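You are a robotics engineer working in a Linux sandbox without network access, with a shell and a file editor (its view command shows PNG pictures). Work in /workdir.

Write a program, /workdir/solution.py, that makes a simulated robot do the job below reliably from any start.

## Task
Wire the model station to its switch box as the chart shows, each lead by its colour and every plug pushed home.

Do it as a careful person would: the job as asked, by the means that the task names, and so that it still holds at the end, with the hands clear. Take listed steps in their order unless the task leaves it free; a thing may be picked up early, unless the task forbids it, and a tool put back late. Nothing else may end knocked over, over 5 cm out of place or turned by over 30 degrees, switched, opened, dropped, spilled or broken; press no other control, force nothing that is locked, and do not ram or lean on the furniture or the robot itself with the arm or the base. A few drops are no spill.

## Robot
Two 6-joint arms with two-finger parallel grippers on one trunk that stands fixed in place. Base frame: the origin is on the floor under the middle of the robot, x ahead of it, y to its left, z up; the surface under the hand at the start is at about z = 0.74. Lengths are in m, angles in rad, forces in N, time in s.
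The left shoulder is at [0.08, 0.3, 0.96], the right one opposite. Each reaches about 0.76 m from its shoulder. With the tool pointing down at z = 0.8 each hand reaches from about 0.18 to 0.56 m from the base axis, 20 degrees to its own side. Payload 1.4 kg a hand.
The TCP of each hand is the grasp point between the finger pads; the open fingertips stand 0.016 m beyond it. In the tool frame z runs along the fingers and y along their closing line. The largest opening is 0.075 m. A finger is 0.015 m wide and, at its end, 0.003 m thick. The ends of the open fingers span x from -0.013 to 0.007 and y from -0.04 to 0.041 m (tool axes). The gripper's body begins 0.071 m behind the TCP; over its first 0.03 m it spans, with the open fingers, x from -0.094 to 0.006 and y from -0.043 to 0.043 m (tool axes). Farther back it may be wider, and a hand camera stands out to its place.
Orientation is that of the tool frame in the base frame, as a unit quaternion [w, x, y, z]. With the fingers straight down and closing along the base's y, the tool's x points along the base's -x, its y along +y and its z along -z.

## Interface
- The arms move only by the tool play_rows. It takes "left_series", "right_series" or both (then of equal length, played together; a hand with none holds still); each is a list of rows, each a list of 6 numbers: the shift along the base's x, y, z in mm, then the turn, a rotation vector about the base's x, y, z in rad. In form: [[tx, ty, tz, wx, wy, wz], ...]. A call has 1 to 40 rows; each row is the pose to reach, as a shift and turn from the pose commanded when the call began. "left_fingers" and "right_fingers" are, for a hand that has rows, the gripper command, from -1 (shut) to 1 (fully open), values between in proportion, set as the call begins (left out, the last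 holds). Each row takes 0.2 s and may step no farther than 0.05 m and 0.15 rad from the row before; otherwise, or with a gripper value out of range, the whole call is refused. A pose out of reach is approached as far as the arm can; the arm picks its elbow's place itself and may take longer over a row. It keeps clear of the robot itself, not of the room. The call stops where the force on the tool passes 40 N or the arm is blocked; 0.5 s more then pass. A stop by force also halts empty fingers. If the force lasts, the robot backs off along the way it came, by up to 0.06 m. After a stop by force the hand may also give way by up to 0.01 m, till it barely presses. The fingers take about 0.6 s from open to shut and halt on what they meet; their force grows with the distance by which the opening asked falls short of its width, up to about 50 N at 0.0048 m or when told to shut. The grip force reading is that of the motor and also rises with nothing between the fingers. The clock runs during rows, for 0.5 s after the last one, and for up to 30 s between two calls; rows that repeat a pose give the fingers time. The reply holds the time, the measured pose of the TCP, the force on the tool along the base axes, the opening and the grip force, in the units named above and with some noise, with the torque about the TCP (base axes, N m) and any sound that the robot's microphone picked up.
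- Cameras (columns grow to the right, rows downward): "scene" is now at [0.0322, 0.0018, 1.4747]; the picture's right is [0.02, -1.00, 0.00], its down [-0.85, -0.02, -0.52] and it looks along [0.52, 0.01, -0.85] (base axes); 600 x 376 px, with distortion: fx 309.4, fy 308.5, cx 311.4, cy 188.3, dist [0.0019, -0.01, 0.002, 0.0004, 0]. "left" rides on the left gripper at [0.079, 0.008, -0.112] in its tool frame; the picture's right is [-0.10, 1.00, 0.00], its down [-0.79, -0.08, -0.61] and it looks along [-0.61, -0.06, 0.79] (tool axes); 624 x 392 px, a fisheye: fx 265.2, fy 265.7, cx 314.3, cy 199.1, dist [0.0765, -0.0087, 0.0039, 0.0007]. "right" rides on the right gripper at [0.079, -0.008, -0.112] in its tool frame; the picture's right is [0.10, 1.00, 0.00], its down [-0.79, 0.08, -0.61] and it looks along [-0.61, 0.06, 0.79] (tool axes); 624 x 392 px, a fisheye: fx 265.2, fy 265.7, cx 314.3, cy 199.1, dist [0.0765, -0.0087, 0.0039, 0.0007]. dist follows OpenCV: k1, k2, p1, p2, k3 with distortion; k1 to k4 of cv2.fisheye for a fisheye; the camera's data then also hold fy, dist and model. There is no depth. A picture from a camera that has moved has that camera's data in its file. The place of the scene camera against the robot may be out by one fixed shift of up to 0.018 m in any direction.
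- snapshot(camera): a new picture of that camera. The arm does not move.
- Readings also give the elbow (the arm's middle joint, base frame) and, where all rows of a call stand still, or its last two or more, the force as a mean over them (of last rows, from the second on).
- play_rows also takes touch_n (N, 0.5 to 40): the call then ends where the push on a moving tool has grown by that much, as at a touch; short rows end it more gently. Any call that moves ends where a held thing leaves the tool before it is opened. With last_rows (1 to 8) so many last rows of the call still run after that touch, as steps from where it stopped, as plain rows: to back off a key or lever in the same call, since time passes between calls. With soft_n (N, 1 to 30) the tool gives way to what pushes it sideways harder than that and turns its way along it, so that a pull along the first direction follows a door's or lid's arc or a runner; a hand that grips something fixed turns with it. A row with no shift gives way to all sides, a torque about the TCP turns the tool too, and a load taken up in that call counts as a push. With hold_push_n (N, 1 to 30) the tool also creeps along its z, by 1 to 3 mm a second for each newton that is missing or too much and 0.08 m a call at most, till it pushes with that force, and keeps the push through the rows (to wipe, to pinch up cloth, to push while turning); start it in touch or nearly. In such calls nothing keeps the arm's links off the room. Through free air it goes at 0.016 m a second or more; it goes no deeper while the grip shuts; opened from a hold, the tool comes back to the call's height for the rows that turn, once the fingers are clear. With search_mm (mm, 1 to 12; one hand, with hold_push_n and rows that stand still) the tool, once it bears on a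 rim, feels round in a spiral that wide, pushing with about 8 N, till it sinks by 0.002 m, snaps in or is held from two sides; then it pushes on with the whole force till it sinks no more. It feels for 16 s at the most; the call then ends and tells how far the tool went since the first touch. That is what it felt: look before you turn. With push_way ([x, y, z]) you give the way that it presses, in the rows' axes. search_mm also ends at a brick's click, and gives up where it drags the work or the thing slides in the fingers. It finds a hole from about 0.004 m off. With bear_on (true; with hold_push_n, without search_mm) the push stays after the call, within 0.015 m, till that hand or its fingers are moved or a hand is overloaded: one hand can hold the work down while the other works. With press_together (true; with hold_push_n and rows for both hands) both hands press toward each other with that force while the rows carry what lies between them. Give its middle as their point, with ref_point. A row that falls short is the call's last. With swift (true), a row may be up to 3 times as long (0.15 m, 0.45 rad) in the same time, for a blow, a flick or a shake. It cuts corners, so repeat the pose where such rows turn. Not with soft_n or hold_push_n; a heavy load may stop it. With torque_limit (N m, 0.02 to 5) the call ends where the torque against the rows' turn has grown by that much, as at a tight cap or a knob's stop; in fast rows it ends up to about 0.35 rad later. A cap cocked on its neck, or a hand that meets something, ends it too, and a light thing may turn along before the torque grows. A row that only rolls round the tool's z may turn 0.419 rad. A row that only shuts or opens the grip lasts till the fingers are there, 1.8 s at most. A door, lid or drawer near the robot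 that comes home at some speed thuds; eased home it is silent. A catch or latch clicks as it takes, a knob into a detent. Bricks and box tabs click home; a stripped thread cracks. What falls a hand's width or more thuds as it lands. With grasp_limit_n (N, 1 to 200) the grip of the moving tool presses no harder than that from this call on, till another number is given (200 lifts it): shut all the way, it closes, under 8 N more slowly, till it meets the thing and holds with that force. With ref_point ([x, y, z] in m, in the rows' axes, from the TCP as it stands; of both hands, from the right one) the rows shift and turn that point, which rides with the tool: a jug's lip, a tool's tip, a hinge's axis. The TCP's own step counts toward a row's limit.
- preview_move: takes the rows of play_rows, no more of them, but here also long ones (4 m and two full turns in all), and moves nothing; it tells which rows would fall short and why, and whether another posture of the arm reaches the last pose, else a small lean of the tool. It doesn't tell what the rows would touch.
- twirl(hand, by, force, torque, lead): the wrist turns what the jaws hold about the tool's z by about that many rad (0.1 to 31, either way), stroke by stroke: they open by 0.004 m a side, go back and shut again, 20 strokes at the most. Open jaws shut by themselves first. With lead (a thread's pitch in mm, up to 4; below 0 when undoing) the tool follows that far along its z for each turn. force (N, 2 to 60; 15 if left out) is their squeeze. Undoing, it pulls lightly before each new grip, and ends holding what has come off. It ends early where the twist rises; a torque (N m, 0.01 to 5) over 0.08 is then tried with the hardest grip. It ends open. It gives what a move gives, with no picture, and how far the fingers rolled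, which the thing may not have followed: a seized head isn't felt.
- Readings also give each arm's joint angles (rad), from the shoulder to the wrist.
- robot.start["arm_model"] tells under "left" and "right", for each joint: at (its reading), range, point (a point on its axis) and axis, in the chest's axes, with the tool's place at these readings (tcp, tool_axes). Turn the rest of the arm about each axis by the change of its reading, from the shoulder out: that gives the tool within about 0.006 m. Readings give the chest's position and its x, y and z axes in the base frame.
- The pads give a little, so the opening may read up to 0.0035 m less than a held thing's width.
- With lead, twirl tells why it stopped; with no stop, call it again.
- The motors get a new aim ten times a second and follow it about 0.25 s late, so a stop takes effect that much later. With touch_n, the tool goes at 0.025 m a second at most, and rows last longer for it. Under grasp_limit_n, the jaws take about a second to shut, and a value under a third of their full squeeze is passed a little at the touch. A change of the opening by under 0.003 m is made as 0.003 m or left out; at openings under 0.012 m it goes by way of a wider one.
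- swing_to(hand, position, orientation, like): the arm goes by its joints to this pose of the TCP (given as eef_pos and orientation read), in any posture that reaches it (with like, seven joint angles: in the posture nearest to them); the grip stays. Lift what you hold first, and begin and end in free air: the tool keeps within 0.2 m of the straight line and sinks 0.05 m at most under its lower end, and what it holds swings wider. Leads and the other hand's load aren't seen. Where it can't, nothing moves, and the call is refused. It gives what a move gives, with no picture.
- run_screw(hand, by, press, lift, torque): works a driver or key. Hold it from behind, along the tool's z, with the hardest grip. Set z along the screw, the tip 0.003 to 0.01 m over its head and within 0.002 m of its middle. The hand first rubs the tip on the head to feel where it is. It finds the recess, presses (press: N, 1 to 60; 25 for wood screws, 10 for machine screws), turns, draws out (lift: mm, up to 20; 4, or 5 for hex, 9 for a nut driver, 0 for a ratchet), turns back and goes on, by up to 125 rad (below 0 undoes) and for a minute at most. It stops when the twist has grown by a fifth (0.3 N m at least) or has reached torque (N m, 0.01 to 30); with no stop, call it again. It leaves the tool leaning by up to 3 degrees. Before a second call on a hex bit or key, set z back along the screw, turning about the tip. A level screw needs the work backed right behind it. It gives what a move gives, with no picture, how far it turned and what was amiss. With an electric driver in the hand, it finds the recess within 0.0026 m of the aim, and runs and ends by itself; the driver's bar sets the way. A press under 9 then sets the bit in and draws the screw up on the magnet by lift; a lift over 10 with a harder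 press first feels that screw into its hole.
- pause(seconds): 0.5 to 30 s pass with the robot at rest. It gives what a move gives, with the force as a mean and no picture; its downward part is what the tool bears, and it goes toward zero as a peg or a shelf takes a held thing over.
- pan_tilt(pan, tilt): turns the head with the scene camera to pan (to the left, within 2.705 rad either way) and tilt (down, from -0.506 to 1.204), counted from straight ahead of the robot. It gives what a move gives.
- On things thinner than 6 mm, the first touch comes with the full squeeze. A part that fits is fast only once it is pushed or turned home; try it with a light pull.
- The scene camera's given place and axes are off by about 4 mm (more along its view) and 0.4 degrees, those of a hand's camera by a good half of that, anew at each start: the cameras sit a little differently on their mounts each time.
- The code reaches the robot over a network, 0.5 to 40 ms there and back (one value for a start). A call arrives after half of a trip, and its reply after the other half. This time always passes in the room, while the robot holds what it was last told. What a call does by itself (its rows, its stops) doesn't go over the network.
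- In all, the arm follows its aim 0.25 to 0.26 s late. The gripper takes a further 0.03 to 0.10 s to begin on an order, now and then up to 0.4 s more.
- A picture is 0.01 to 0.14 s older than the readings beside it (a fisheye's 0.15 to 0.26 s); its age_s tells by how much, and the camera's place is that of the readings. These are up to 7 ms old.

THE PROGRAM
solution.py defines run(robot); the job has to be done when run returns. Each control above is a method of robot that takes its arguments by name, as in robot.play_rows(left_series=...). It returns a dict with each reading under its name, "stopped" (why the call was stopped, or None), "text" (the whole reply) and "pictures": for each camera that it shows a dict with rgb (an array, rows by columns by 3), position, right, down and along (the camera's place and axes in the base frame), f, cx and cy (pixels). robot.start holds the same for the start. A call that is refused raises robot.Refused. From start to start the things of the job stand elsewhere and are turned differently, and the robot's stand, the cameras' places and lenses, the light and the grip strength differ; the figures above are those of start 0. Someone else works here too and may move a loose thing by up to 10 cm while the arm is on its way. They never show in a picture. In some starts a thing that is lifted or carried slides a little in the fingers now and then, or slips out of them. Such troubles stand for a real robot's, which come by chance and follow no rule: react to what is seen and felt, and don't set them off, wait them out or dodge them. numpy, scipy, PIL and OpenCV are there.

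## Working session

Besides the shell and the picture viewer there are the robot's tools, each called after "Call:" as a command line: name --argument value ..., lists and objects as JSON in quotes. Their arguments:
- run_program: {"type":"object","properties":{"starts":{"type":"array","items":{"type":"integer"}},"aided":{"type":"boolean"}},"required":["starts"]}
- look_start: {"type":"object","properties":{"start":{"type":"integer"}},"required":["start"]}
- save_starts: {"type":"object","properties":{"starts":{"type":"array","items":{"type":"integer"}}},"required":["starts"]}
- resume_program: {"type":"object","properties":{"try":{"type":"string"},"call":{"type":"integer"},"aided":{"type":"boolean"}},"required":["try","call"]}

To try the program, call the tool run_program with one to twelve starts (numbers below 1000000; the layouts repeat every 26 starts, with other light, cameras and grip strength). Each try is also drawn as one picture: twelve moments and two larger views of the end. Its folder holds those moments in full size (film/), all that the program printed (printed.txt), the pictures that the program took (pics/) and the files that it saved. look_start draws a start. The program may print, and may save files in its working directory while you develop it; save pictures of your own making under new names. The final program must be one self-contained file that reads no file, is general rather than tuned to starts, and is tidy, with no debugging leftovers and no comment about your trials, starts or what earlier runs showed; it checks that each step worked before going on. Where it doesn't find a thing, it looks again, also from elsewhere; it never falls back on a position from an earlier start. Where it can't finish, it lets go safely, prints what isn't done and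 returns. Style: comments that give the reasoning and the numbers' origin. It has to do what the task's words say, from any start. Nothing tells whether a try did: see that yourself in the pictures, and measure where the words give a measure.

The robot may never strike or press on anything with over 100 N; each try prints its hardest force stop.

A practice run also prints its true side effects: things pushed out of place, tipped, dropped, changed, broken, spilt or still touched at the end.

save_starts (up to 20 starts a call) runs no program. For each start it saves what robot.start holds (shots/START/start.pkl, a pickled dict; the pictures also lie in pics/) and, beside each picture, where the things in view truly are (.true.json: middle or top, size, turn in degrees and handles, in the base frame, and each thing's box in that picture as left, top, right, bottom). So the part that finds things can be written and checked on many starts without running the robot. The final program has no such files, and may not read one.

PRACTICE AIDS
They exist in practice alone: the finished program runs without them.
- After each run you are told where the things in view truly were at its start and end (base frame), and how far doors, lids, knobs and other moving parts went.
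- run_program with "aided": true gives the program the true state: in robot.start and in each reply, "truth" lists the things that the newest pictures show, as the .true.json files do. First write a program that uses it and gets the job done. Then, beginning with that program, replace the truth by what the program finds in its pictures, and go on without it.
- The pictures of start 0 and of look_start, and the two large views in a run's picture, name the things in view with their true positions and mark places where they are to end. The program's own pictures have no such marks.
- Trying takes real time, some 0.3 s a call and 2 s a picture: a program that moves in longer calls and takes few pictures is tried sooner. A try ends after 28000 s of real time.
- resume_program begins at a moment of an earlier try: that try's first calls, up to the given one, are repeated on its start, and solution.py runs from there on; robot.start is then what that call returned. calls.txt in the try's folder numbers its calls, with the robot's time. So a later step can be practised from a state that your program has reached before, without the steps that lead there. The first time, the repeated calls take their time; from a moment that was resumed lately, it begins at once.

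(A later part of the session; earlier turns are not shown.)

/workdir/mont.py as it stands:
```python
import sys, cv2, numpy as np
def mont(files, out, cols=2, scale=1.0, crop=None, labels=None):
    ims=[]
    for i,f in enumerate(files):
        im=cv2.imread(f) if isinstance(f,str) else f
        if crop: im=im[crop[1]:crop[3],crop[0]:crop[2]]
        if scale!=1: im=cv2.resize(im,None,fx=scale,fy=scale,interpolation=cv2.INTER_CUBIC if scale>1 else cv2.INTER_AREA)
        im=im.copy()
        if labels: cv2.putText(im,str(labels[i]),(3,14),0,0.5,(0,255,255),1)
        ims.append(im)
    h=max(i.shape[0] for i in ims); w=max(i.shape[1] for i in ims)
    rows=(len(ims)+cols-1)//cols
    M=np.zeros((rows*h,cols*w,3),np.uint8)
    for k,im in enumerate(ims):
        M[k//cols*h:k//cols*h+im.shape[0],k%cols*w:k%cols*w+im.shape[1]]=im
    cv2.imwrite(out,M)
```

View /workdir/v/a.png

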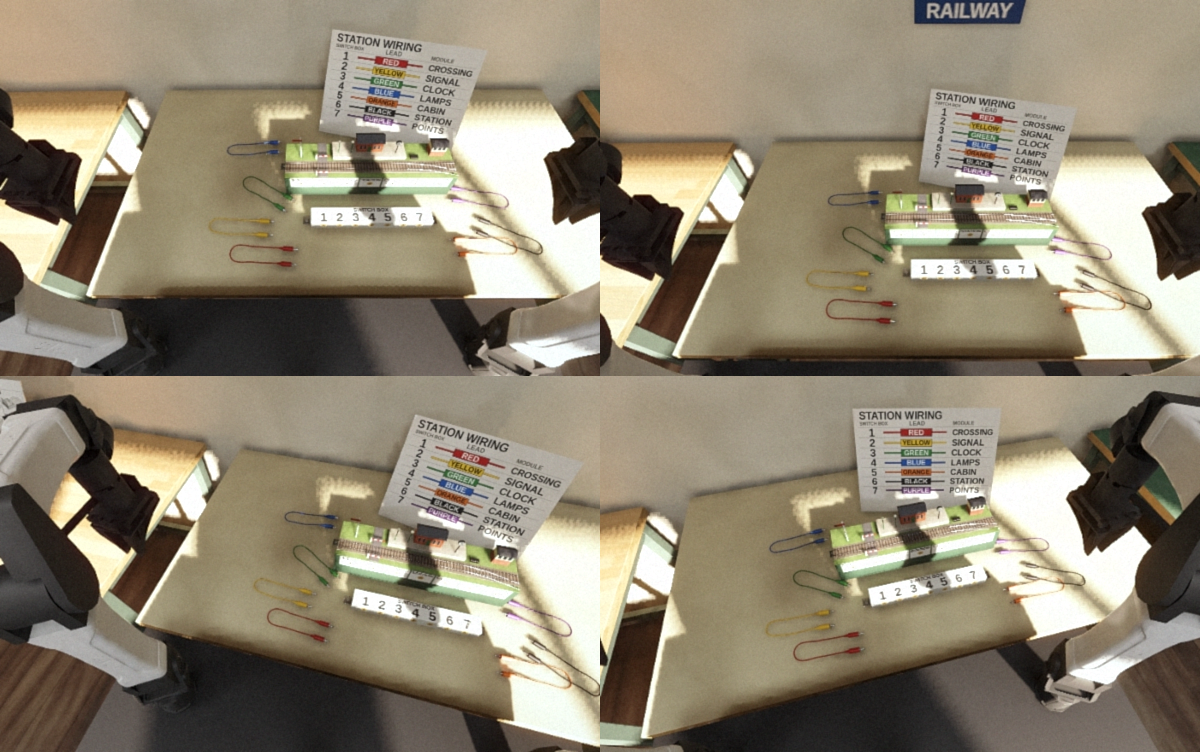

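Call:
save_starts --starts '[200,199,1000,1001,1002,1003,1004,1005,1006,1007,1008,1009,1010,1011,1012,1013,1014,1015,1016,1017]'

```text
shots/200: start.pkl, pics/000_scene.true.json, pics/000_right.true.json, pics/000_left.true.json
shots/199: start.pkl, pics/000_scene.true.json, pics/000_right.true.json, pics/000_left.true.json
shots/1000: start.pkl, pics/000_scene.true.json, pics/000_right.true.json, pics/000_left.true.json
shots/1001: start.pkl, pics/000_scene.true.json, pics/000_right.true.json, pics/000_left.true.json
shots/1002: start.pkl, pics/000_scene.true.json, pics/000_right.true.json, pics/000_left.true.json
shots/1003: start.pkl, pics/000_scene.true.json, pics/000_right.true.json, pics/000_left.true.json
shots/1004: start.pkl, pics/000_scene.true.json, pics/000_right.true.json, pics/000_left.true.json
shots/1005: start.pkl, pics/000_scene.true.json, pics/000_right.true.json, pics/000_left.true.json
shots/1006: start.pkl, pics/000_scene.true.json, pics/000_right.true.json, pics/000_left.true.json
shots/1007: start.pkl, pics/000_scene.true.json, pics/000_right.true.json, pics/000_left.true.json
shots/1008: start.pkl, pics/000_scene.true.json, pics/000_right.true.json, pics/000_left.true.json
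shots/1009: start.pkl, pics/000_scene.true.json, pics/000_right.true.json, pics/000_left.true.json
shots/1010: start.pkl, pics/000_scene.true.json, pics/000_right.true.json, pics/000_left.true.json
shots/1011: start.pkl, pics/000_scene.true.json, pics/000_right.true.json, pics/000_left.true.json
shots/1012: start.pkl, pics/000_scene.true.json, pics/000_right.true.json, pics/000_left.true.json
shots/1013: start.pkl, pics/000_scene.true.json, pics/000_right.true.json, pics/000_left.true.json
shots/1014: start.pkl, pics/000_scene.true.json, pics/000_right.true.json, pics/000_left.true.json
shots/1015: start.pkl, pics/000_scene.true.json, pics/000_right.true.json, pics/000_left.true.json
shots/1016: start.pkl, pics/000_scene.true.json, pics/000_right.true.json, pics/000_left.true.json
shots/1017: start.pkl, pics/000_scene.true.json, pics/000_right.true.json, pics/000_left.true.json
```

Call:
save_starts --starts '[1018,1019,1020,1021,1022,1023,1024,1025,1026,1027,1028,1029,1030,1031,1032,1033,1034,1035,1036,1037]'

```text
shots/1018: start.pkl, pics/000_scene.true.json, pics/000_right.true.json, pics/000_left.true.json
shots/1019: start.pkl, pics/000_scene.true.json, pics/000_right.true.json, pics/000_left.true.json
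shots/1020: start.pkl, pics/000_scene.true.json, pics/000_right.true.json, pics/000_left.true.json
shots/1021: start.pkl, pics/000_scene.true.json, pics/000_right.true.json, pics/000_left.true.json
shots/1022: start.pkl, pics/000_scene.true.json, pics/000_right.true.json, pics/000_left.true.json
shots/1023: start.pkl, pics/000_scene.true.json, pics/000_right.true.json, pics/000_left.true.json
shots/1024: start.pkl, pics/000_scene.true.json, pics/000_right.true.json, pics/000_left.true.json
shots/1025: start.pkl, pics/000_scene.true.json, pics/000_right.true.json, pics/000_left.true.json
shots/1026: start.pkl, pics/000_scene.true.json, pics/000_right.true.json, pics/000_left.true.json
shots/1027: start.pkl, pics/000_scene.true.json, pics/000_right.true.json, pics/000_left.true.json
shots/1028: start.pkl, pics/000_scene.true.json, pics/000_right.true.json, pics/000_left.true.json
shots/1029: start.pkl, pics/000_scene.true.json, pics/000_right.true.json, pics/000_left.true.json
shots/1030: start.pkl, pics/000_scene.true.json, pics/000_right.true.json, pics/000_left.true.json
shots/1031: start.pkl, pics/000_scene.true.json, pics/000_right.true.json, pics/000_left.true.json
shots/1032: start.pkl, pics/000_scene.true.json, pics/000_right.true.json, pics/000_left.true.json
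shots/1033: start.pkl, pics/000_scene.true.json, pics/000_right.true.json, pics/000_left.true.json
shots/1034: start.pkl, pics/000_scene.true.json, pics/000_right.true.json, pics/000_left.true.json
shots/1035: start.pkl, pics/000_scene.true.json, pics/000_right.true.json, pics/000_left.true.json
shots/1036: start.pkl, pics/000_scene.true.json, pics/000_right.true.json, pics/000_left.true.json
shots/1037: start.pkl, pics/000_scene.true.json, pics/000_right.true.json, pics/000_left.true.json
```

Call:
save_starts --starts '[1038,1039,1040,1041,1042,1043,1044,1045,1046,1047,1048,1049,1050,1051,1052,1053,1054,1055,1056,1057]'

```text
shots/1038: start.pkl, pics/000_scene.true.json, pics/000_right.true.json, pics/000_left.true.json
shots/1039: start.pkl, pics/000_scene.true.json, pics/000_right.true.json, pics/000_left.true.json
shots/1040: start.pkl, pics/000_scene.true.json, pics/000_right.true.json, pics/000_left.true.json
shots/1041: start.pkl, pics/000_scene.true.json, pics/000_right.true.json, pics/000_left.true.json
shots/1042: start.pkl, pics/000_scene.true.json, pics/000_right.true.json, pics/000_left.true.json
shots/1043: start.pkl, pics/000_scene.true.json, pics/000_right.true.json, pics/000_left.true.json
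shots/1044: start.pkl, pics/000_scene.true.json, pics/000_right.true.json, pics/000_left.true.json
shots/1045: start.pkl, pics/000_scene.true.json, pics/000_right.true.json, pics/000_left.true.json
shots/1046: start.pkl, pics/000_scene.true.json, pics/000_right.true.json, pics/000_left.true.json
shots/1047: start.pkl, pics/000_scene.true.json, pics/000_right.true.json, pics/000_left.true.json
shots/1048: start.pkl, pics/000_scene.true.json, pics/000_right.true.json, pics/000_left.true.json
shots/1049: start.pkl, pics/000_scene.true.json, pics/000_right.true.json, pics/000_left.true.json
shots/1050: start.pkl, pics/000_scene.true.json, pics/000_right.true.json, pics/000_left.true.json
shots/1051: start.pkl, pics/000_scene.true.json, pics/000_right.true.json, pics/000_left.true.json
shots/1052: start.pkl, pics/000_scene.true.json, pics/000_right.true.json, pics/000_left.true.json
shots/1053: start.pkl, pics/000_scene.true.json, pics/000_right.true.json, pics/000_left.true.json
shots/1054: start.pkl, pics/000_scene.true.json, pics/000_right.true.json, pics/000_left.true.json
shots/1055: start.pkl, pics/000_scene.true.json, pics/000_right.true.json, pics/000_left.true.json
shots/1056: start.pkl, pics/000_scene.true.json, pics/000_right.true.json, pics/000_left.true.json
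shots/1057: start.pkl, pics/000_scene.true.json, pics/000_right.true.json, pics/000_left.true.json
```

Call:
save_starts --starts '[1058,1059,1060,1061,1062,1063,1064,1065,1066,1067,1068,1069,1070,1071,1072,1073,1074,1075,1076,1077]'

```text
shots/1058: start.pkl, pics/000_scene.true.json, pics/000_right.true.json, pics/000_left.true.json
shots/1059: start.pkl, pics/000_scene.true.json, pics/000_right.true.json, pics/000_left.true.json
shots/1060: start.pkl, pics/000_scene.true.json, pics/000_right.true.json, pics/000_left.true.json
shots/1061: start.pkl, pics/000_scene.true.json, pics/000_right.true.json, pics/000_left.true.json
shots/1062: start.pkl, pics/000_scene.true.json, pics/000_right.true.json, pics/000_left.true.json
shots/1063: start.pkl, pics/000_scene.true.json, pics/000_right.true.json, pics/000_left.true.json
shots/1064: start.pkl, pics/000_scene.true.json, pics/000_right.true.json, pics/000_left.true.json
shots/1065: start.pkl, pics/000_scene.true.json, pics/000_right.true.json, pics/000_left.true.json
shots/1066: start.pkl, pics/000_scene.true.json, pics/000_right.true.json, pics/000_left.true.json
shots/1067: start.pkl, pics/000_scene.true.json, pics/000_right.true.json, pics/000_left.true.json
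shots/1068: start.pkl, pics/000_scene.true.json, pics/000_right.true.json, pics/000_left.true.json
shots/1069: start.pkl, pics/000_scene.true.json, pics/000_right.true.json, pics/000_left.true.json
shots/1070: start.pkl, pics/000_scene.true.json, pics/000_right.true.json, pics/000_left.true.json
shots/1071: start.pkl, pics/000_scene.true.json, pics/000_right.true.json, pics/000_left.true.json
shots/1072: start.pkl, pics/000_scene.true.json, pics/000_right.true.json, pics/000_left.true.json
shots/1073: start.pkl, pics/000_scene.true.json, pics/000_right.true.json, pics/000_left.true.json
shots/1074: start.pkl, pics/000_scene.true.json, pics/000_right.true.json, pics/000_left.true.json
shots/1075: start.pkl, pics/000_scene.true.json, pics/000_right.true.json, pics/000_left.true.json
shots/1076: start.pkl, pics/000_scene.true.json, pics/000_right.true.json, pics/000_left.true.json
shots/1077: start.pkl, pics/000_scene.true.json, pics/000_right.true.json, pics/000_left.true.json
```

```bash
cd /workdir && df -h . | tail -1 && cat > t130.py <<'E'
from mont import *
import glob,sys
a,b=map(int,sys.argv[1:3])
S=[s for s in range(a,b) if glob.glob(f'shots/{s}')]
mont([cv2.resize(cv2.imread(f'shots/{s}/pics/000_scene.png'),(156,98),interpolation=cv2.INTER_AREA) for s in S],'v/a.png',10,1,labels=S)
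E
python t130.py 1000 1078
```

```text
/dev/vda        252G   11G   72G  13% /
```

View /workdir/v/a.png

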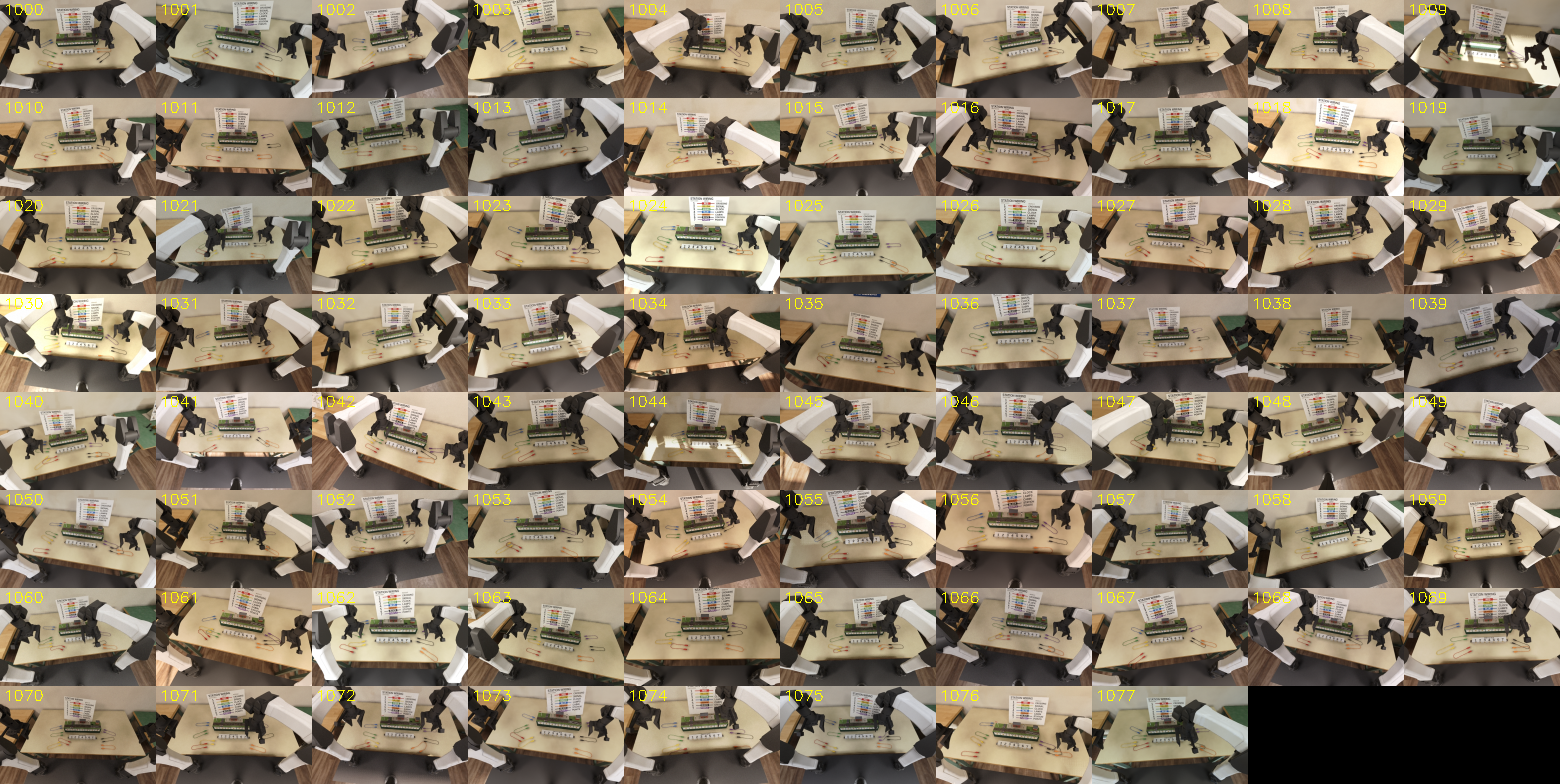

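```bash
cd /workdir && ls && wc -l src/*
```

```text
__pycache__
b.sh
blk.pkl
blk.py
blk_new.py
build.sh
cons.pkl
cons2.pkl
dev.py
devlib.py
dv.py
e10.py
e6.py
e7.py
e9.py
e9b.py
e9c.py
fh.py
final.py
final_v10.py
final_v11.py
final_v9.py
fr.py
fv.py
fz.py
inst.pkl
lay.json
lint.py
mont.py
part.sh
pics
poses.pkl
res.pkl
rod.py
rs.sh
runs
shots
solution.py
src
src_v1
src_v10
src_v11
src_v2
src_v3
src_v4
src_v5
src_v6
src_v7
src_v8
src_v9
start0
story.sh
sub.py
t1.py
t10.py
t100.py
t101.py
t102.py
t103.py
t11.py
t110.py
t111.py
t112.py
t113.py
t12.py
t120.py
t121.py
t122.py
t123.py
t124.py
t125.py
t126.py
t127.py
t128.py
t129.py
t13.py
t130.py
t14.py
t15.py
t16.py
t17.py
t18.py
t19.py
t2.py
t20.py
t21.py
t22.py
t23.py
t24.py
t25.py
t26.py
t27.py
t28.py
t29.py
t3.py
t30.py
t31.py
t32.py
t33.py
t34.py
t35.py
t36.py
t37.py
t38.py
t4.py
t40.py
t41.py
t42.py
t43.py
t44.py
t45.py
t46.py
t47.py
t48.py
t49.py
t5.py
t50.py
t51.py
t52.py
t53.py
t54.py
t55.py
t56.py
t57.py
t58.py
t59.py
t6.py
t60.py
t61.py
t62.py
t62r.py
t63.py
t64.py
t65.py
t66.py
t67.py
t68.py
t69.py
t7.py
t70.py
t71.pkl
t71.py
t72.py
t73.py
t74.py
t75.py
t76.py
t77.py
t78.py
t79.py
t8.py
t80.py
t81.py
t82.py
t83.py
t84.py
t85.py
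t86.py
t87.py
t88.py
t89.py
t9.py
t90.py
t91.py
t92.py
t93.py
t94.py
t95.py
t96.py
t97.py
t98.py
t99.py
touch.pkl
v
   128 src/a_geom.py
   322 src/b_arm.py
   281 src/c_rig.py
    51 src/cam.py
   257 src/d_plug.py
  1067 src/e_job.py
    40 src/exp1.py
    34 src/exp2.py
    14 src/exp3.py
    23 src/exp4.py
    20 src/exp5.py
    25 src/exp6.py
    17 src/exp7.py
    54 src/kin.py
   105 src/units.py
    19 src/w_resume.py
   111 src/x1.py
    59 src/x2.py
    23 src/x3.py
    24 src/y_dev.py
     5 src/y_dev0.py
    37 src/z_rec.py
  2716 total
```

```bash
cd /workdir && cat src/a_geom.py src/b_arm.py
```

```text
"""Wires the model station to its switch box: seven leads, each by its colour, every plug pushed home.

1. The head's camera finds the station. Each hand's camera then looks at the sockets from several sides, which tells
   how far the arm's readings are off; every later picture that shows them refines that.
2. The hands' cameras go over the table and find the loose plugs by colour and outline.
3. Lead by lead, a plug is picked up, touched to the face beside its socket to learn where the pin is, led into the
   hole and pushed until it snaps. Plugs that are in the way or lie badly are first laid elsewhere.
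4. Every plug is looked at once more, and seen to if it stands out.

A step that fails raises a Setback; the hands are then emptied, and the job goes on by looking again.
Lengths are in m, angles in rad and forces in N, unless a comment says otherwise.
"""
import re

import cv2
import numpy as np
from scipy.spatial.transform import Rotation

TABLE = 0.74
UP = np.array([0.0, 0.0, 1.0])
rad = np.radians


# ---------------------------------------------------------------- geometry

def unit(v):
    v = np.asarray(v, float)
    return v / np.linalg.norm(v, axis=-1, keepdims=True)


def rotm(vector):
    return cv2.Rodrigues(np.array(vector, float).reshape(3, 1))[0]


def rotv(matrix):
    return cv2.Rodrigues(np.array(matrix, float))[0].ravel()


def squared_up(columns):
    """The rotation nearest to three rounded axes."""
    u, _, vt = np.linalg.svd(np.array(columns, float).T)
    return u @ vt


def wrap(angle):
    return (angle + np.pi) % (2 * np.pi) - np.pi


def heading(yaw, pitch=0.0):
    yaw, pitch = np.broadcast_arrays(yaw, pitch)
    return np.stack([np.cos(yaw) * np.cos(pitch), np.sin(yaw) * np.cos(pitch), np.sin(pitch)], -1)


def tool_axes(yaw, tilt, lean=0.0):
    """Fingers down, tilted toward the heading yaw and then leant about that heading."""
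    return rotm([0, 0, yaw]) @ rotm([lean, 0, 0]) @ rotm([0, -tilt, 0]) @ np.diag([-1.0, 1.0, -1.0])


def lattice(origin, across, down, nx, ny):
    return origin + np.arange(nx)[None, :, None] * across + np.arange(ny)[:, None, None] * down


def level_lattice(origin, cell, nx, ny):
    return lattice(np.array(origin), np.array([cell, 0, 0]), np.array([0, cell, 0]), nx, ny)


def vertex(three):
    """Offset of a parabola's top from the middle one of three samples."""
    bend = 2 * three[1] - three[0] - three[2]
    return 0.5 * (three[2] - three[0]) / bend if bend > 1e-9 else 0.0


class View:
    """A picture with its camera model; p and R are the camera's place and axes."""

    def __init__(self, picture):
        self.rgb = np.asarray(picture["rgb"], np.float32)
        # Red and blue are enough to tell gold, white, green and black apart.
        self.tone = np.ascontiguousarray(self.rgb[..., ::2])
        self.given_p = np.array(picture["position"], float)
        self.given_R = squared_up([picture["right"], picture["down"], picture["along"]])
        self.p, self.R = self.given_p, self.given_R
        self.f = np.array([picture["f"], picture.get("fy", picture["f"])])
        self.c = np.array([picture["cx"], picture["cy"]])
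        self.k = np.array(picture.get("dist", np.zeros(5)), float)
        self.fisheye = picture.get("model") == "fisheye"
        self.free = np.ones(self.rgb.shape[:2], np.uint8)  # pixels that the robot does not cover
        if self.fisheye:
            rows, cols = np.indices(self.free.shape)
            self.free[np.hypot(cols - self.c[0], rows - self.c[1]) > 1.19 * self.f[0]] = 0  # black beyond the lens
        self.maps = {}

    def project(self, points):
        x, y, z = np.moveaxis((np.asarray(points, float) - self.p) @ self.R, -1, 0)
        k = self.k
        if self.fisheye:
            r = np.hypot(x, y) + 1e-12
            t = np.minimum(np.arctan2(r, z), 1.6)
            t2 = t * t
            s = t * (1 + t2 * (k[0] + t2 * (k[1] + t2 * (k[2] + t2 * k[3])))) / r
            return np.stack([x * s, y * s], -1) * self.f + self.c
        z = np.maximum(z, 0.6 * np.hypot(x, y) + 1e-9)  # the lens model folds back far outside the picture
        x, y = x / z, y / z
        r2 = x * x + y * y
        s = 1 + r2 * (k[0] + r2 * (k[1] + r2 * k[4]))
        return np.stack([x * s + 2 * k[2] * x * y + k[3] * (r2 + 2 * x * x),
                         y * s + k[2] * (r2 + 2 * y * y) + 2 * k[3] * x * y], -1) * self.f + self.c

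    @staticmethod
    def pick(image, uv):
        uv = np.asarray(uv, np.float32)
        grid = uv.reshape(-1, uv.shape[-2] if uv.ndim > 2 else 1, 2)
        values = cv2.remap(image, grid, None, cv2.INTER_LINEAR)
        return values.reshape(uv.shape[:-1] + image.shape[2:])

    def sample(self, image, points):
        return self.pick(image, self.project(points))

    def sees(self, points):
        return self.sample(self.free, points) > 0

    def cover(self, corners, margin):
        """Marks the outline of a convex solid, grown by margin pixels, as hidden."""
        hull = cv2.convexHull(np.round(self.project(corners)).astype(np.int32))
        cv2.fillConvexPoly(self.free, hull, 0)
        if margin:
            cv2.polylines(self.free, [hull], True, 0, 2 * margin)


# ---------------------------------------------------------------- arms

JOINTS = [0, 1, 3, 4, 5, 6]  # the model's third joint is a dummy
# N m/rad: the slope of the torque reading over the lag behind the command, pressing on a fixed thing.
STIFFNESS = np.array([80.0, 80.0, 80.0, 10.0, 10.0, 10.0])
# rad per N m that the joints bend beyond their motors: what the readings move while a plug stands in its socket.
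BENDING = np.array([0.0018, 0.0004, 0.0003, 0.004, 0.004, 0.0])
# Corners of one finger in the tool frame: x, thickness, z (measured in side views).
FINGER = np.array([[0.0065, 0.002, 0.015], [-0.004, 0.002, 0.015], [0.007, 0.007, -0.008],
                   [-0.024, 0.007, -0.008], [0.008, 0.030, -0.058], [-0.068, 0.030, -0.058]])
# Points all over its side, so close that no corner of the rig can poke between them.
SKIN = np.vstack([np.linspace(np.linspace(*FINGER[k:k + 2], 7), np.linspace(*FINGER[k + 2:k + 4], 7), rows)
                  for k, rows in ((0, 2), (2, 7))]).reshape(-1, 3)
# The gripper's body, and last the hand's camera and its bracket, which count as balls of 30 mm radius.
HAND = np.array([[x, y, z] for x in np.linspace(-0.094, 0.006, 6) for y in (-0.043, 0, 0.043) for z in (-0.071, -0.11)]
                + [[0.079, 0, -0.112], [0.04, 0, -0.12]])


class Setback(Exception):
    """A step did not work; the job goes on by looking again."""


class Chain:
    """Kinematics of one arm."""

    def __init__(self, model, chest):
        self.at = np.array(model["at"])[JOINTS]
        self.low, self.high = np.array(model["range"])[JOINTS].T
        self.points = np.array(model["point"])[JOINTS] + chest
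        self.axes = unit(np.array(model["axis"])[JOINTS])
        self.tcp = np.array(model["tcp"]) + chest
        self.tool = squared_up(model["tool_axes"])
        self.hand = np.linalg.norm(self.tcp - self.points[3])  # from the wrist to the TCP

    def frames(self, q):
        """The tool's place and axes, and a point on and the direction of each joint's axis."""
        R, t, points, axes = np.eye(3), np.zeros(3), [], []
        for point, axis, angle in zip(self.points, self.axes, q - self.at):
            points.append(R @ point + t)
            axes.append(R @ axis)
            R = R @ rotm(axis * angle)
            t = points[-1] - R @ point
        return R @ self.tcp + t, R @ self.tool, np.array(points), np.array(axes)

    def pose(self, q):
        return self.frames(q)[:2]

    def jacobian(self, q, at):
        _, _, points, axes = self.frames(q)
        return np.vstack([np.cross(axes, at - points).T, axes.T])

    def weight_torques(self, q):
        """Gravity's torque on each joint, for a rough guess of the links' masses (kg)."""
        p, R, points, axes = self.frames(q)
        links = [(1.0, points[1:3].mean(0)), (0.9, points[2:4].mean(0)), (0.4, points[3:5].mean(0)),
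                 (0.4, points[5]), (0.7, p - 0.12 * R[:, 2])]
        torques = np.zeros(6)
        for n, (mass, middle) in enumerate(links, 2):
            torques[:n] += (np.cross(middle - points[:n], -9.8 * mass * UP) * axes[:n]).sum(1)
        return torques

    def solve(self, p, R, q=None):
        """Joint angles for a tool pose, elbow up, whatever the joints' limits; None if out of reach."""
        if np.linalg.norm(p - self.hand * R[:, 2] - self.points[0]) > 0.6:  # far beyond upper arm and forearm
            return None
        if q is None:
            swing = np.arctan2(*(p - self.hand * R[:, 2] - self.points[0])[1::-1])
            roll = wrap(np.arctan2(-R[0, 1], R[1, 1]) - swing)
            q = np.array([swing * self.axes[0, 2], 0.6, 1.4, 0.6, 1.57, -roll * self.axes[0, 2]])
        for _ in range(25):
            at, turned, points, axes = self.frames(q)
            miss = np.r_[p - at, 0.2 * rotv(R @ turned.T)]  # 0.2 m, the hand's length, weighs turn against shift
            if np.abs(miss).max() < 3e-5:
                return q
            J = np.vstack([np.cross(axes, at - points).T, 0.2 * axes.T])
            step = np.linalg.solve(J.T @ J + 2e-5 * np.eye(6), J.T @ miss)
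            q = q + step * min(1.0, 0.5 / np.abs(step).max())
            q[2] = max(q[2], 0.05)
        return None

    def room(self, q):
        """rad left to the nearest joint limit. An elbow is stretched out at 0.3 rad, and gains little reach before."""
        return min((q - self.low).min(), (self.high - q).min(), (q[2] - 0.3) / 2.5)


class Arm:
    """Moves one arm in terms of where its hand truly is."""

    # Unknowns per arm and their spread: joint zeros (rad), sag (rad per N m), camera mount (m, rad).
    MEAN = np.r_[np.zeros(6), 0, 0.002, 0, 0.009, 0.006, 0, np.zeros(6)]
    SPREAD = np.r_[[0.03] * 6, 1e-5, 0.002, 0.002, 0.01, 0.01, 0.01, [0.0025] * 3, [0.004] * 3]

    def __init__(self, robot, side):
        self.robot, self.side = robot, side
        self.sign = 1 if side == "left" else -1
        self.chain = Chain(robot.start["arm_model"][side], np.array(robot.start["chest position"]))
        self.errors = self.MEAN.copy()
        self.rest = (np.zeros(3), np.eye(3))  # what the newest picture showed beyond the model
        self.read(robot.start)
        self.command = self.q.copy()
        self.lead = np.zeros(6)  # by which the command makes up for friction
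        self.bend = np.zeros(6)  # of the joints under the present push
        self.sounds, self.shut, self.still = "", False, True
        self.adrift = False  # after a stop, the pose from which the robot counts its rows is only roughly known

    def read(self, reply):
        R = Rotation.from_quat(np.roll(reply[self.side + "_orientation"], -1)).as_matrix()
        # The pose reads finer than the joint angles do.
        rough = np.array(reply[self.side + "_joint angles"])[JOINTS]
        fine = self.chain.solve(np.array(reply[self.side + "_eef_pos"]), R, rough)
        self.q = rough if fine is None else fine
        self.gap = reply[self.side + "_finger_gap"]
        self.force = np.array(reply[self.side + "_force"])
        self.reply = reply

    def offsets(self, q):
        return self.errors[:6] + self.errors[6:12] * self.chain.weight_torques(q)

    def pose(self, q=None):
        q = self.q - self.bend if q is None else q
        p, R = self.chain.pose(q + self.offsets(q))
        shift, turn = self.rest
        return turn @ p + shift, turn @ R

    def angles(self, p, R, near=None):
        """Motor angles that truly bring the tool to this pose, or None."""
        shift, turn = self.rest
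        q = self.chain.solve(turn.T @ (p - shift), turn.T @ R, near)
        return None if q is None else q - self.offsets(q - self.errors[:6])

    def hull(self, pose, gap):
        """Points on the hand, the fingers' first, and how far it reaches around each."""
        p, R = pose
        points = np.vstack(self.fingers(pose, gap, SKIN) + [HAND @ R.T + p])
        return points, np.r_[np.zeros(len(points) - 2), 0.03, 0.03]

    def spare(self, q, gap=0.028):
        """How far the hand stays off the robot's own body, both truly and by the readings, which the robot goes by.

        The plate and the shoulders on it are as large as preview_move takes them to be.
        """
        points, radii = map(np.concatenate, zip(self.hull(self.chain.pose(q), gap), self.hull(self.pose(q), gap)))
        x, y, z = points.T
        plate = np.linalg.norm(np.maximum([x - 0.16, np.abs(y) - 0.41, z - 0.848], 0), axis=0)
        shoulder = np.linalg.norm(np.maximum([np.hypot(x - 0.06, np.abs(y) - 0.3) - 0.06, z - 1.0], 0), axis=0)
        return (np.minimum(plate, shoulder) - radii).min()

    def room(self, p, R, gap=0.028):
        """rad left to the joints' limits, with 0.1 m of room to the robot's body counted as one; -1 out of reach."""
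        q = self.angles(p, R)
        return -1.0 if q is None else min(self.chain.room(q), self.spare(q, gap) / 0.1)

    def torques(self, q, force, at):
        """What the joints must give for the hand to exert just this force at a point."""
        return self.chain.jacobian(q, at)[:3].T @ force

    def play(self, commands, opening=None, step=0.04, hold=1, **options):
        """Runs the joints through these commands, step m a row at most. False if the robot stopped it."""
        path, last = [], self.command
        for q in commands:
            n = 1
            while True:
                qs = [last + (q - last) * k / n for k in range(n + 1)]
                poses = [self.chain.pose(x) for x in qs]
                # 0.13 rad leaves a margin to the 0.15 rad that a row may turn.
                excess = max(max(np.linalg.norm(b[0] - a[0]) / step, np.linalg.norm(rotv(b[1] @ a[1].T)) / 0.13)
                             for a, b in zip(poses, poses[1:]))
                if excess <= 1:
                    break
                n = int(np.ceil(n * excess))
            path += list(zip(qs[1:], poses[1:]))
            last = q
        path += path[-1:] * hold
        self.still = hold >= 2
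        if opening is not None:
            self.shut = opening == 0
            options[self.side + "_fingers"] = float(np.clip(2 * opening / 0.075 - 1, -1, 1))
        while path:
            p0, R0 = self.chain.pose(self.command)
            # Rotation vectors stay unambiguous while a call turns by well under half a turn.
            count = next((k for k, (_, (_, R)) in enumerate(path[:40]) if np.trace(R @ R0.T) < -0.5), 40)
            rows = [np.r_[1000 * (p - p0), rotv(R @ R0.T)].round(5).tolist() for _, (p, R) in path[:count]]
            self.read(self.robot.play_rows(**{self.side + "_series": rows}, **options))
            self.sounds += "".join(self.reply["text"].partition("heard")[2].splitlines()[:1])
            TRACE(self, path[len(rows) - 1][0])
            done = len(rows)
            if self.reply["stopped"] or "out of reach" in self.reply["text"]:
                self.adrift = True
                # A row that the robot reaches only with a small lean of the tool ends the call, but counts as played.
                short = re.search(r"\(row (\d+):.*short by ([\d.]+) m and ([\d.]+) rad", self.reply["text"])
                if self.reply["stopped"] or not short or float(short[2]) > 0.003 or float(short[3]) > 0.1:
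                    self.command, self.bend = self.q.copy(), np.zeros(6)
                    return False
                done = int(short[1])
            self.command, path = path[done - 1][0], path[done:]
        return True

    def swing(self, p, R):
        """The one move that takes a whole pose and not a shift, after which the command is known again."""
        q, like = self.near(p, R), np.zeros(7)
        like[JOINTS] = q
        p, R = self.chain.pose(q)
        self.read(self.robot.swing_to(hand=self.side, position=p.tolist(), like=like.tolist(),
                                      orientation=np.roll(Rotation.from_matrix(R).as_quat(), 1).tolist()))
        self.adrift = bool(self.reply["stopped"])
        self.command = self.q.copy() if self.adrift else q

    def move(self, commands, **options):
        """A move through free air, which nothing should stop or hold back."""
        self.bend = np.zeros(6)
        if not self.play(commands, **options):
            raise Setback("the arm was stopped")
        self.lead = np.clip(0.7 * (self.command - self.q), -0.02, 0.02)

    def lag(self):
        return np.linalg.norm(self.chain.pose(self.command)[0] - self.chain.pose(self.q)[0])

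    def grip(self, opening):
        for _ in range(2):  # a stop by force halts the fingers too
            if self.play([self.command], opening=opening, hold=5):  # 1.2 s: the fingers may begin 0.5 s late
                break

    def path(self, poses):
        """Commands that lead through tool poses on straight lines."""
        p0, q, commands = self.pose()[0], self.q, []
        for p, R in poses:
            end = self.angles(p, R)
            if end is None:
                raise Setback("out of reach")
            start, n = q, int(np.ceil(max(np.linalg.norm(p - p0) / 0.04, np.abs(end - q).max() / 0.4)))
            for k in np.arange(1, n) / n:
                # The turn follows the joints, so that the wrist goes round the way it can.
                between = start + (end - start) * k
                q = self.angles(p0 + (p - p0) * k, self.pose(between)[1], between)
                commands.append(between if q is None or self.chain.room(q) < 0 else q)
            commands.append(end)
            q, p0 = end, p
        return commands

    def go(self, poses, **options):
        self.move(self.path(poses), **options)

    def near(self, p, R):
        q = self.angles(p, R, self.q)
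        if q is None:
            raise Setback("out of reach")
        return q

    def step(self, p, R):
        """A small move. Friction stops the joints short, so the command learns to lead by most of what is missed."""
        goal, lead = self.near(p, R), self.lead
        self.move([goal + lead], step=0.012)
        self.lead = np.clip(lead + 0.7 * (goal - self.q), -0.02, 0.02)

    def settle(self, p, R, within=0.0008):
        for _ in range(5):
            self.step(p, R)
            if np.linalg.norm(self.pose()[0] - p) < within:
                break

    def press(self, poses, force, at, step=0.008):
        """Exerts a force, acting at the tool's point at, in poses that are already in touch.

        Commanding the tool deeper would fold the soft wrist; each joint is given just its own share instead.
        """
        commands = []
        for p, R in poses:
            q = self.near(p, R)
            torques = self.torques(q, force, p + R @ at)
            self.bend = BENDING * torques
            commands.append(q + self.lead + torques / STIFFNESS + self.bend)
        return self.play(commands, step=step, hold=2)

    def strength(self, q, way, at):
        """The hardest push in N, up to 30. An arm counts as blocked once it lags by 0.2 m, or its wrist by 0.5 rad."""
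        give = self.torques(q, way, at) * (1 / STIFFNESS + BENDING)
        here = self.chain.pose(q)[0]
        return next((force for force in range(30, 0, -1)
                     if self.chain.room(q + force * give) > 0.03 and np.abs(force * give).max() < 0.42
                     and np.linalg.norm(self.chain.pose(q + force * give)[0] - here) < 0.17), 0)

    def fingers(self, pose=None, gap=None, shape=FINGER):
        """Points on the inner and outer sides of both fingers, in the base frame."""
        p, R = pose or self.pose()
        half = (self.gap if gap is None else gap) / 2
        points = np.vstack([shape * [1, 0, 1], shape]) + [0, half, 0]
        return [(points * [1, s, 1]) @ R.T + p for s in (1, -1)]

    def place(self, view):
        """Puts a picture's camera where the model of the arm's errors says it is."""
        p0, R0 = self.chain.pose(self.q)
        p, R = self.pose()
        view.p = p + R @ (R0.T @ (view.given_p - p0) + self.errors[12:15])
        view.R = R @ rotm(self.errors[15:]) @ R0.T @ view.given_R

    def pin(self, view):
        """The reverse: takes the hand to be where a tracked picture says."""
        p, R = view.p, view.R
        self.rest = (np.zeros(3), np.eye(3))
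        self.place(view)
        turn = R @ view.R.T
        self.rest = (p - turn @ view.p, turn)
        view.p, view.R = p, R

    def sensitivity(self, view):
        """Shift and turn of the camera for a change in each unknown."""
        J = self.chain.jacobian(self.q + self.offsets(self.q), view.p)
        return np.hstack([J, J * self.chain.weight_torques(self.q), np.kron(np.eye(2), self.pose()[1])])

    def snapshot(self):
        if not self.still:  # the arm trails by 0.26 s, and a picture is up to 0.26 s older than the readings
            self.play([self.command], hold=2)
        view = View(self.robot.snapshot(camera=self.side)["pictures"][self.side])
        self.place(view)
        for finger in self.fingers():
            view.cover(finger, 2)
        # The gripper's body fills the middle of the picture's bottom.
        rows, cols = view.free.shape
        view.free[int(0.74 * rows):, int(0.2 * cols):int(0.8 * cols)] = 0
        return view
```

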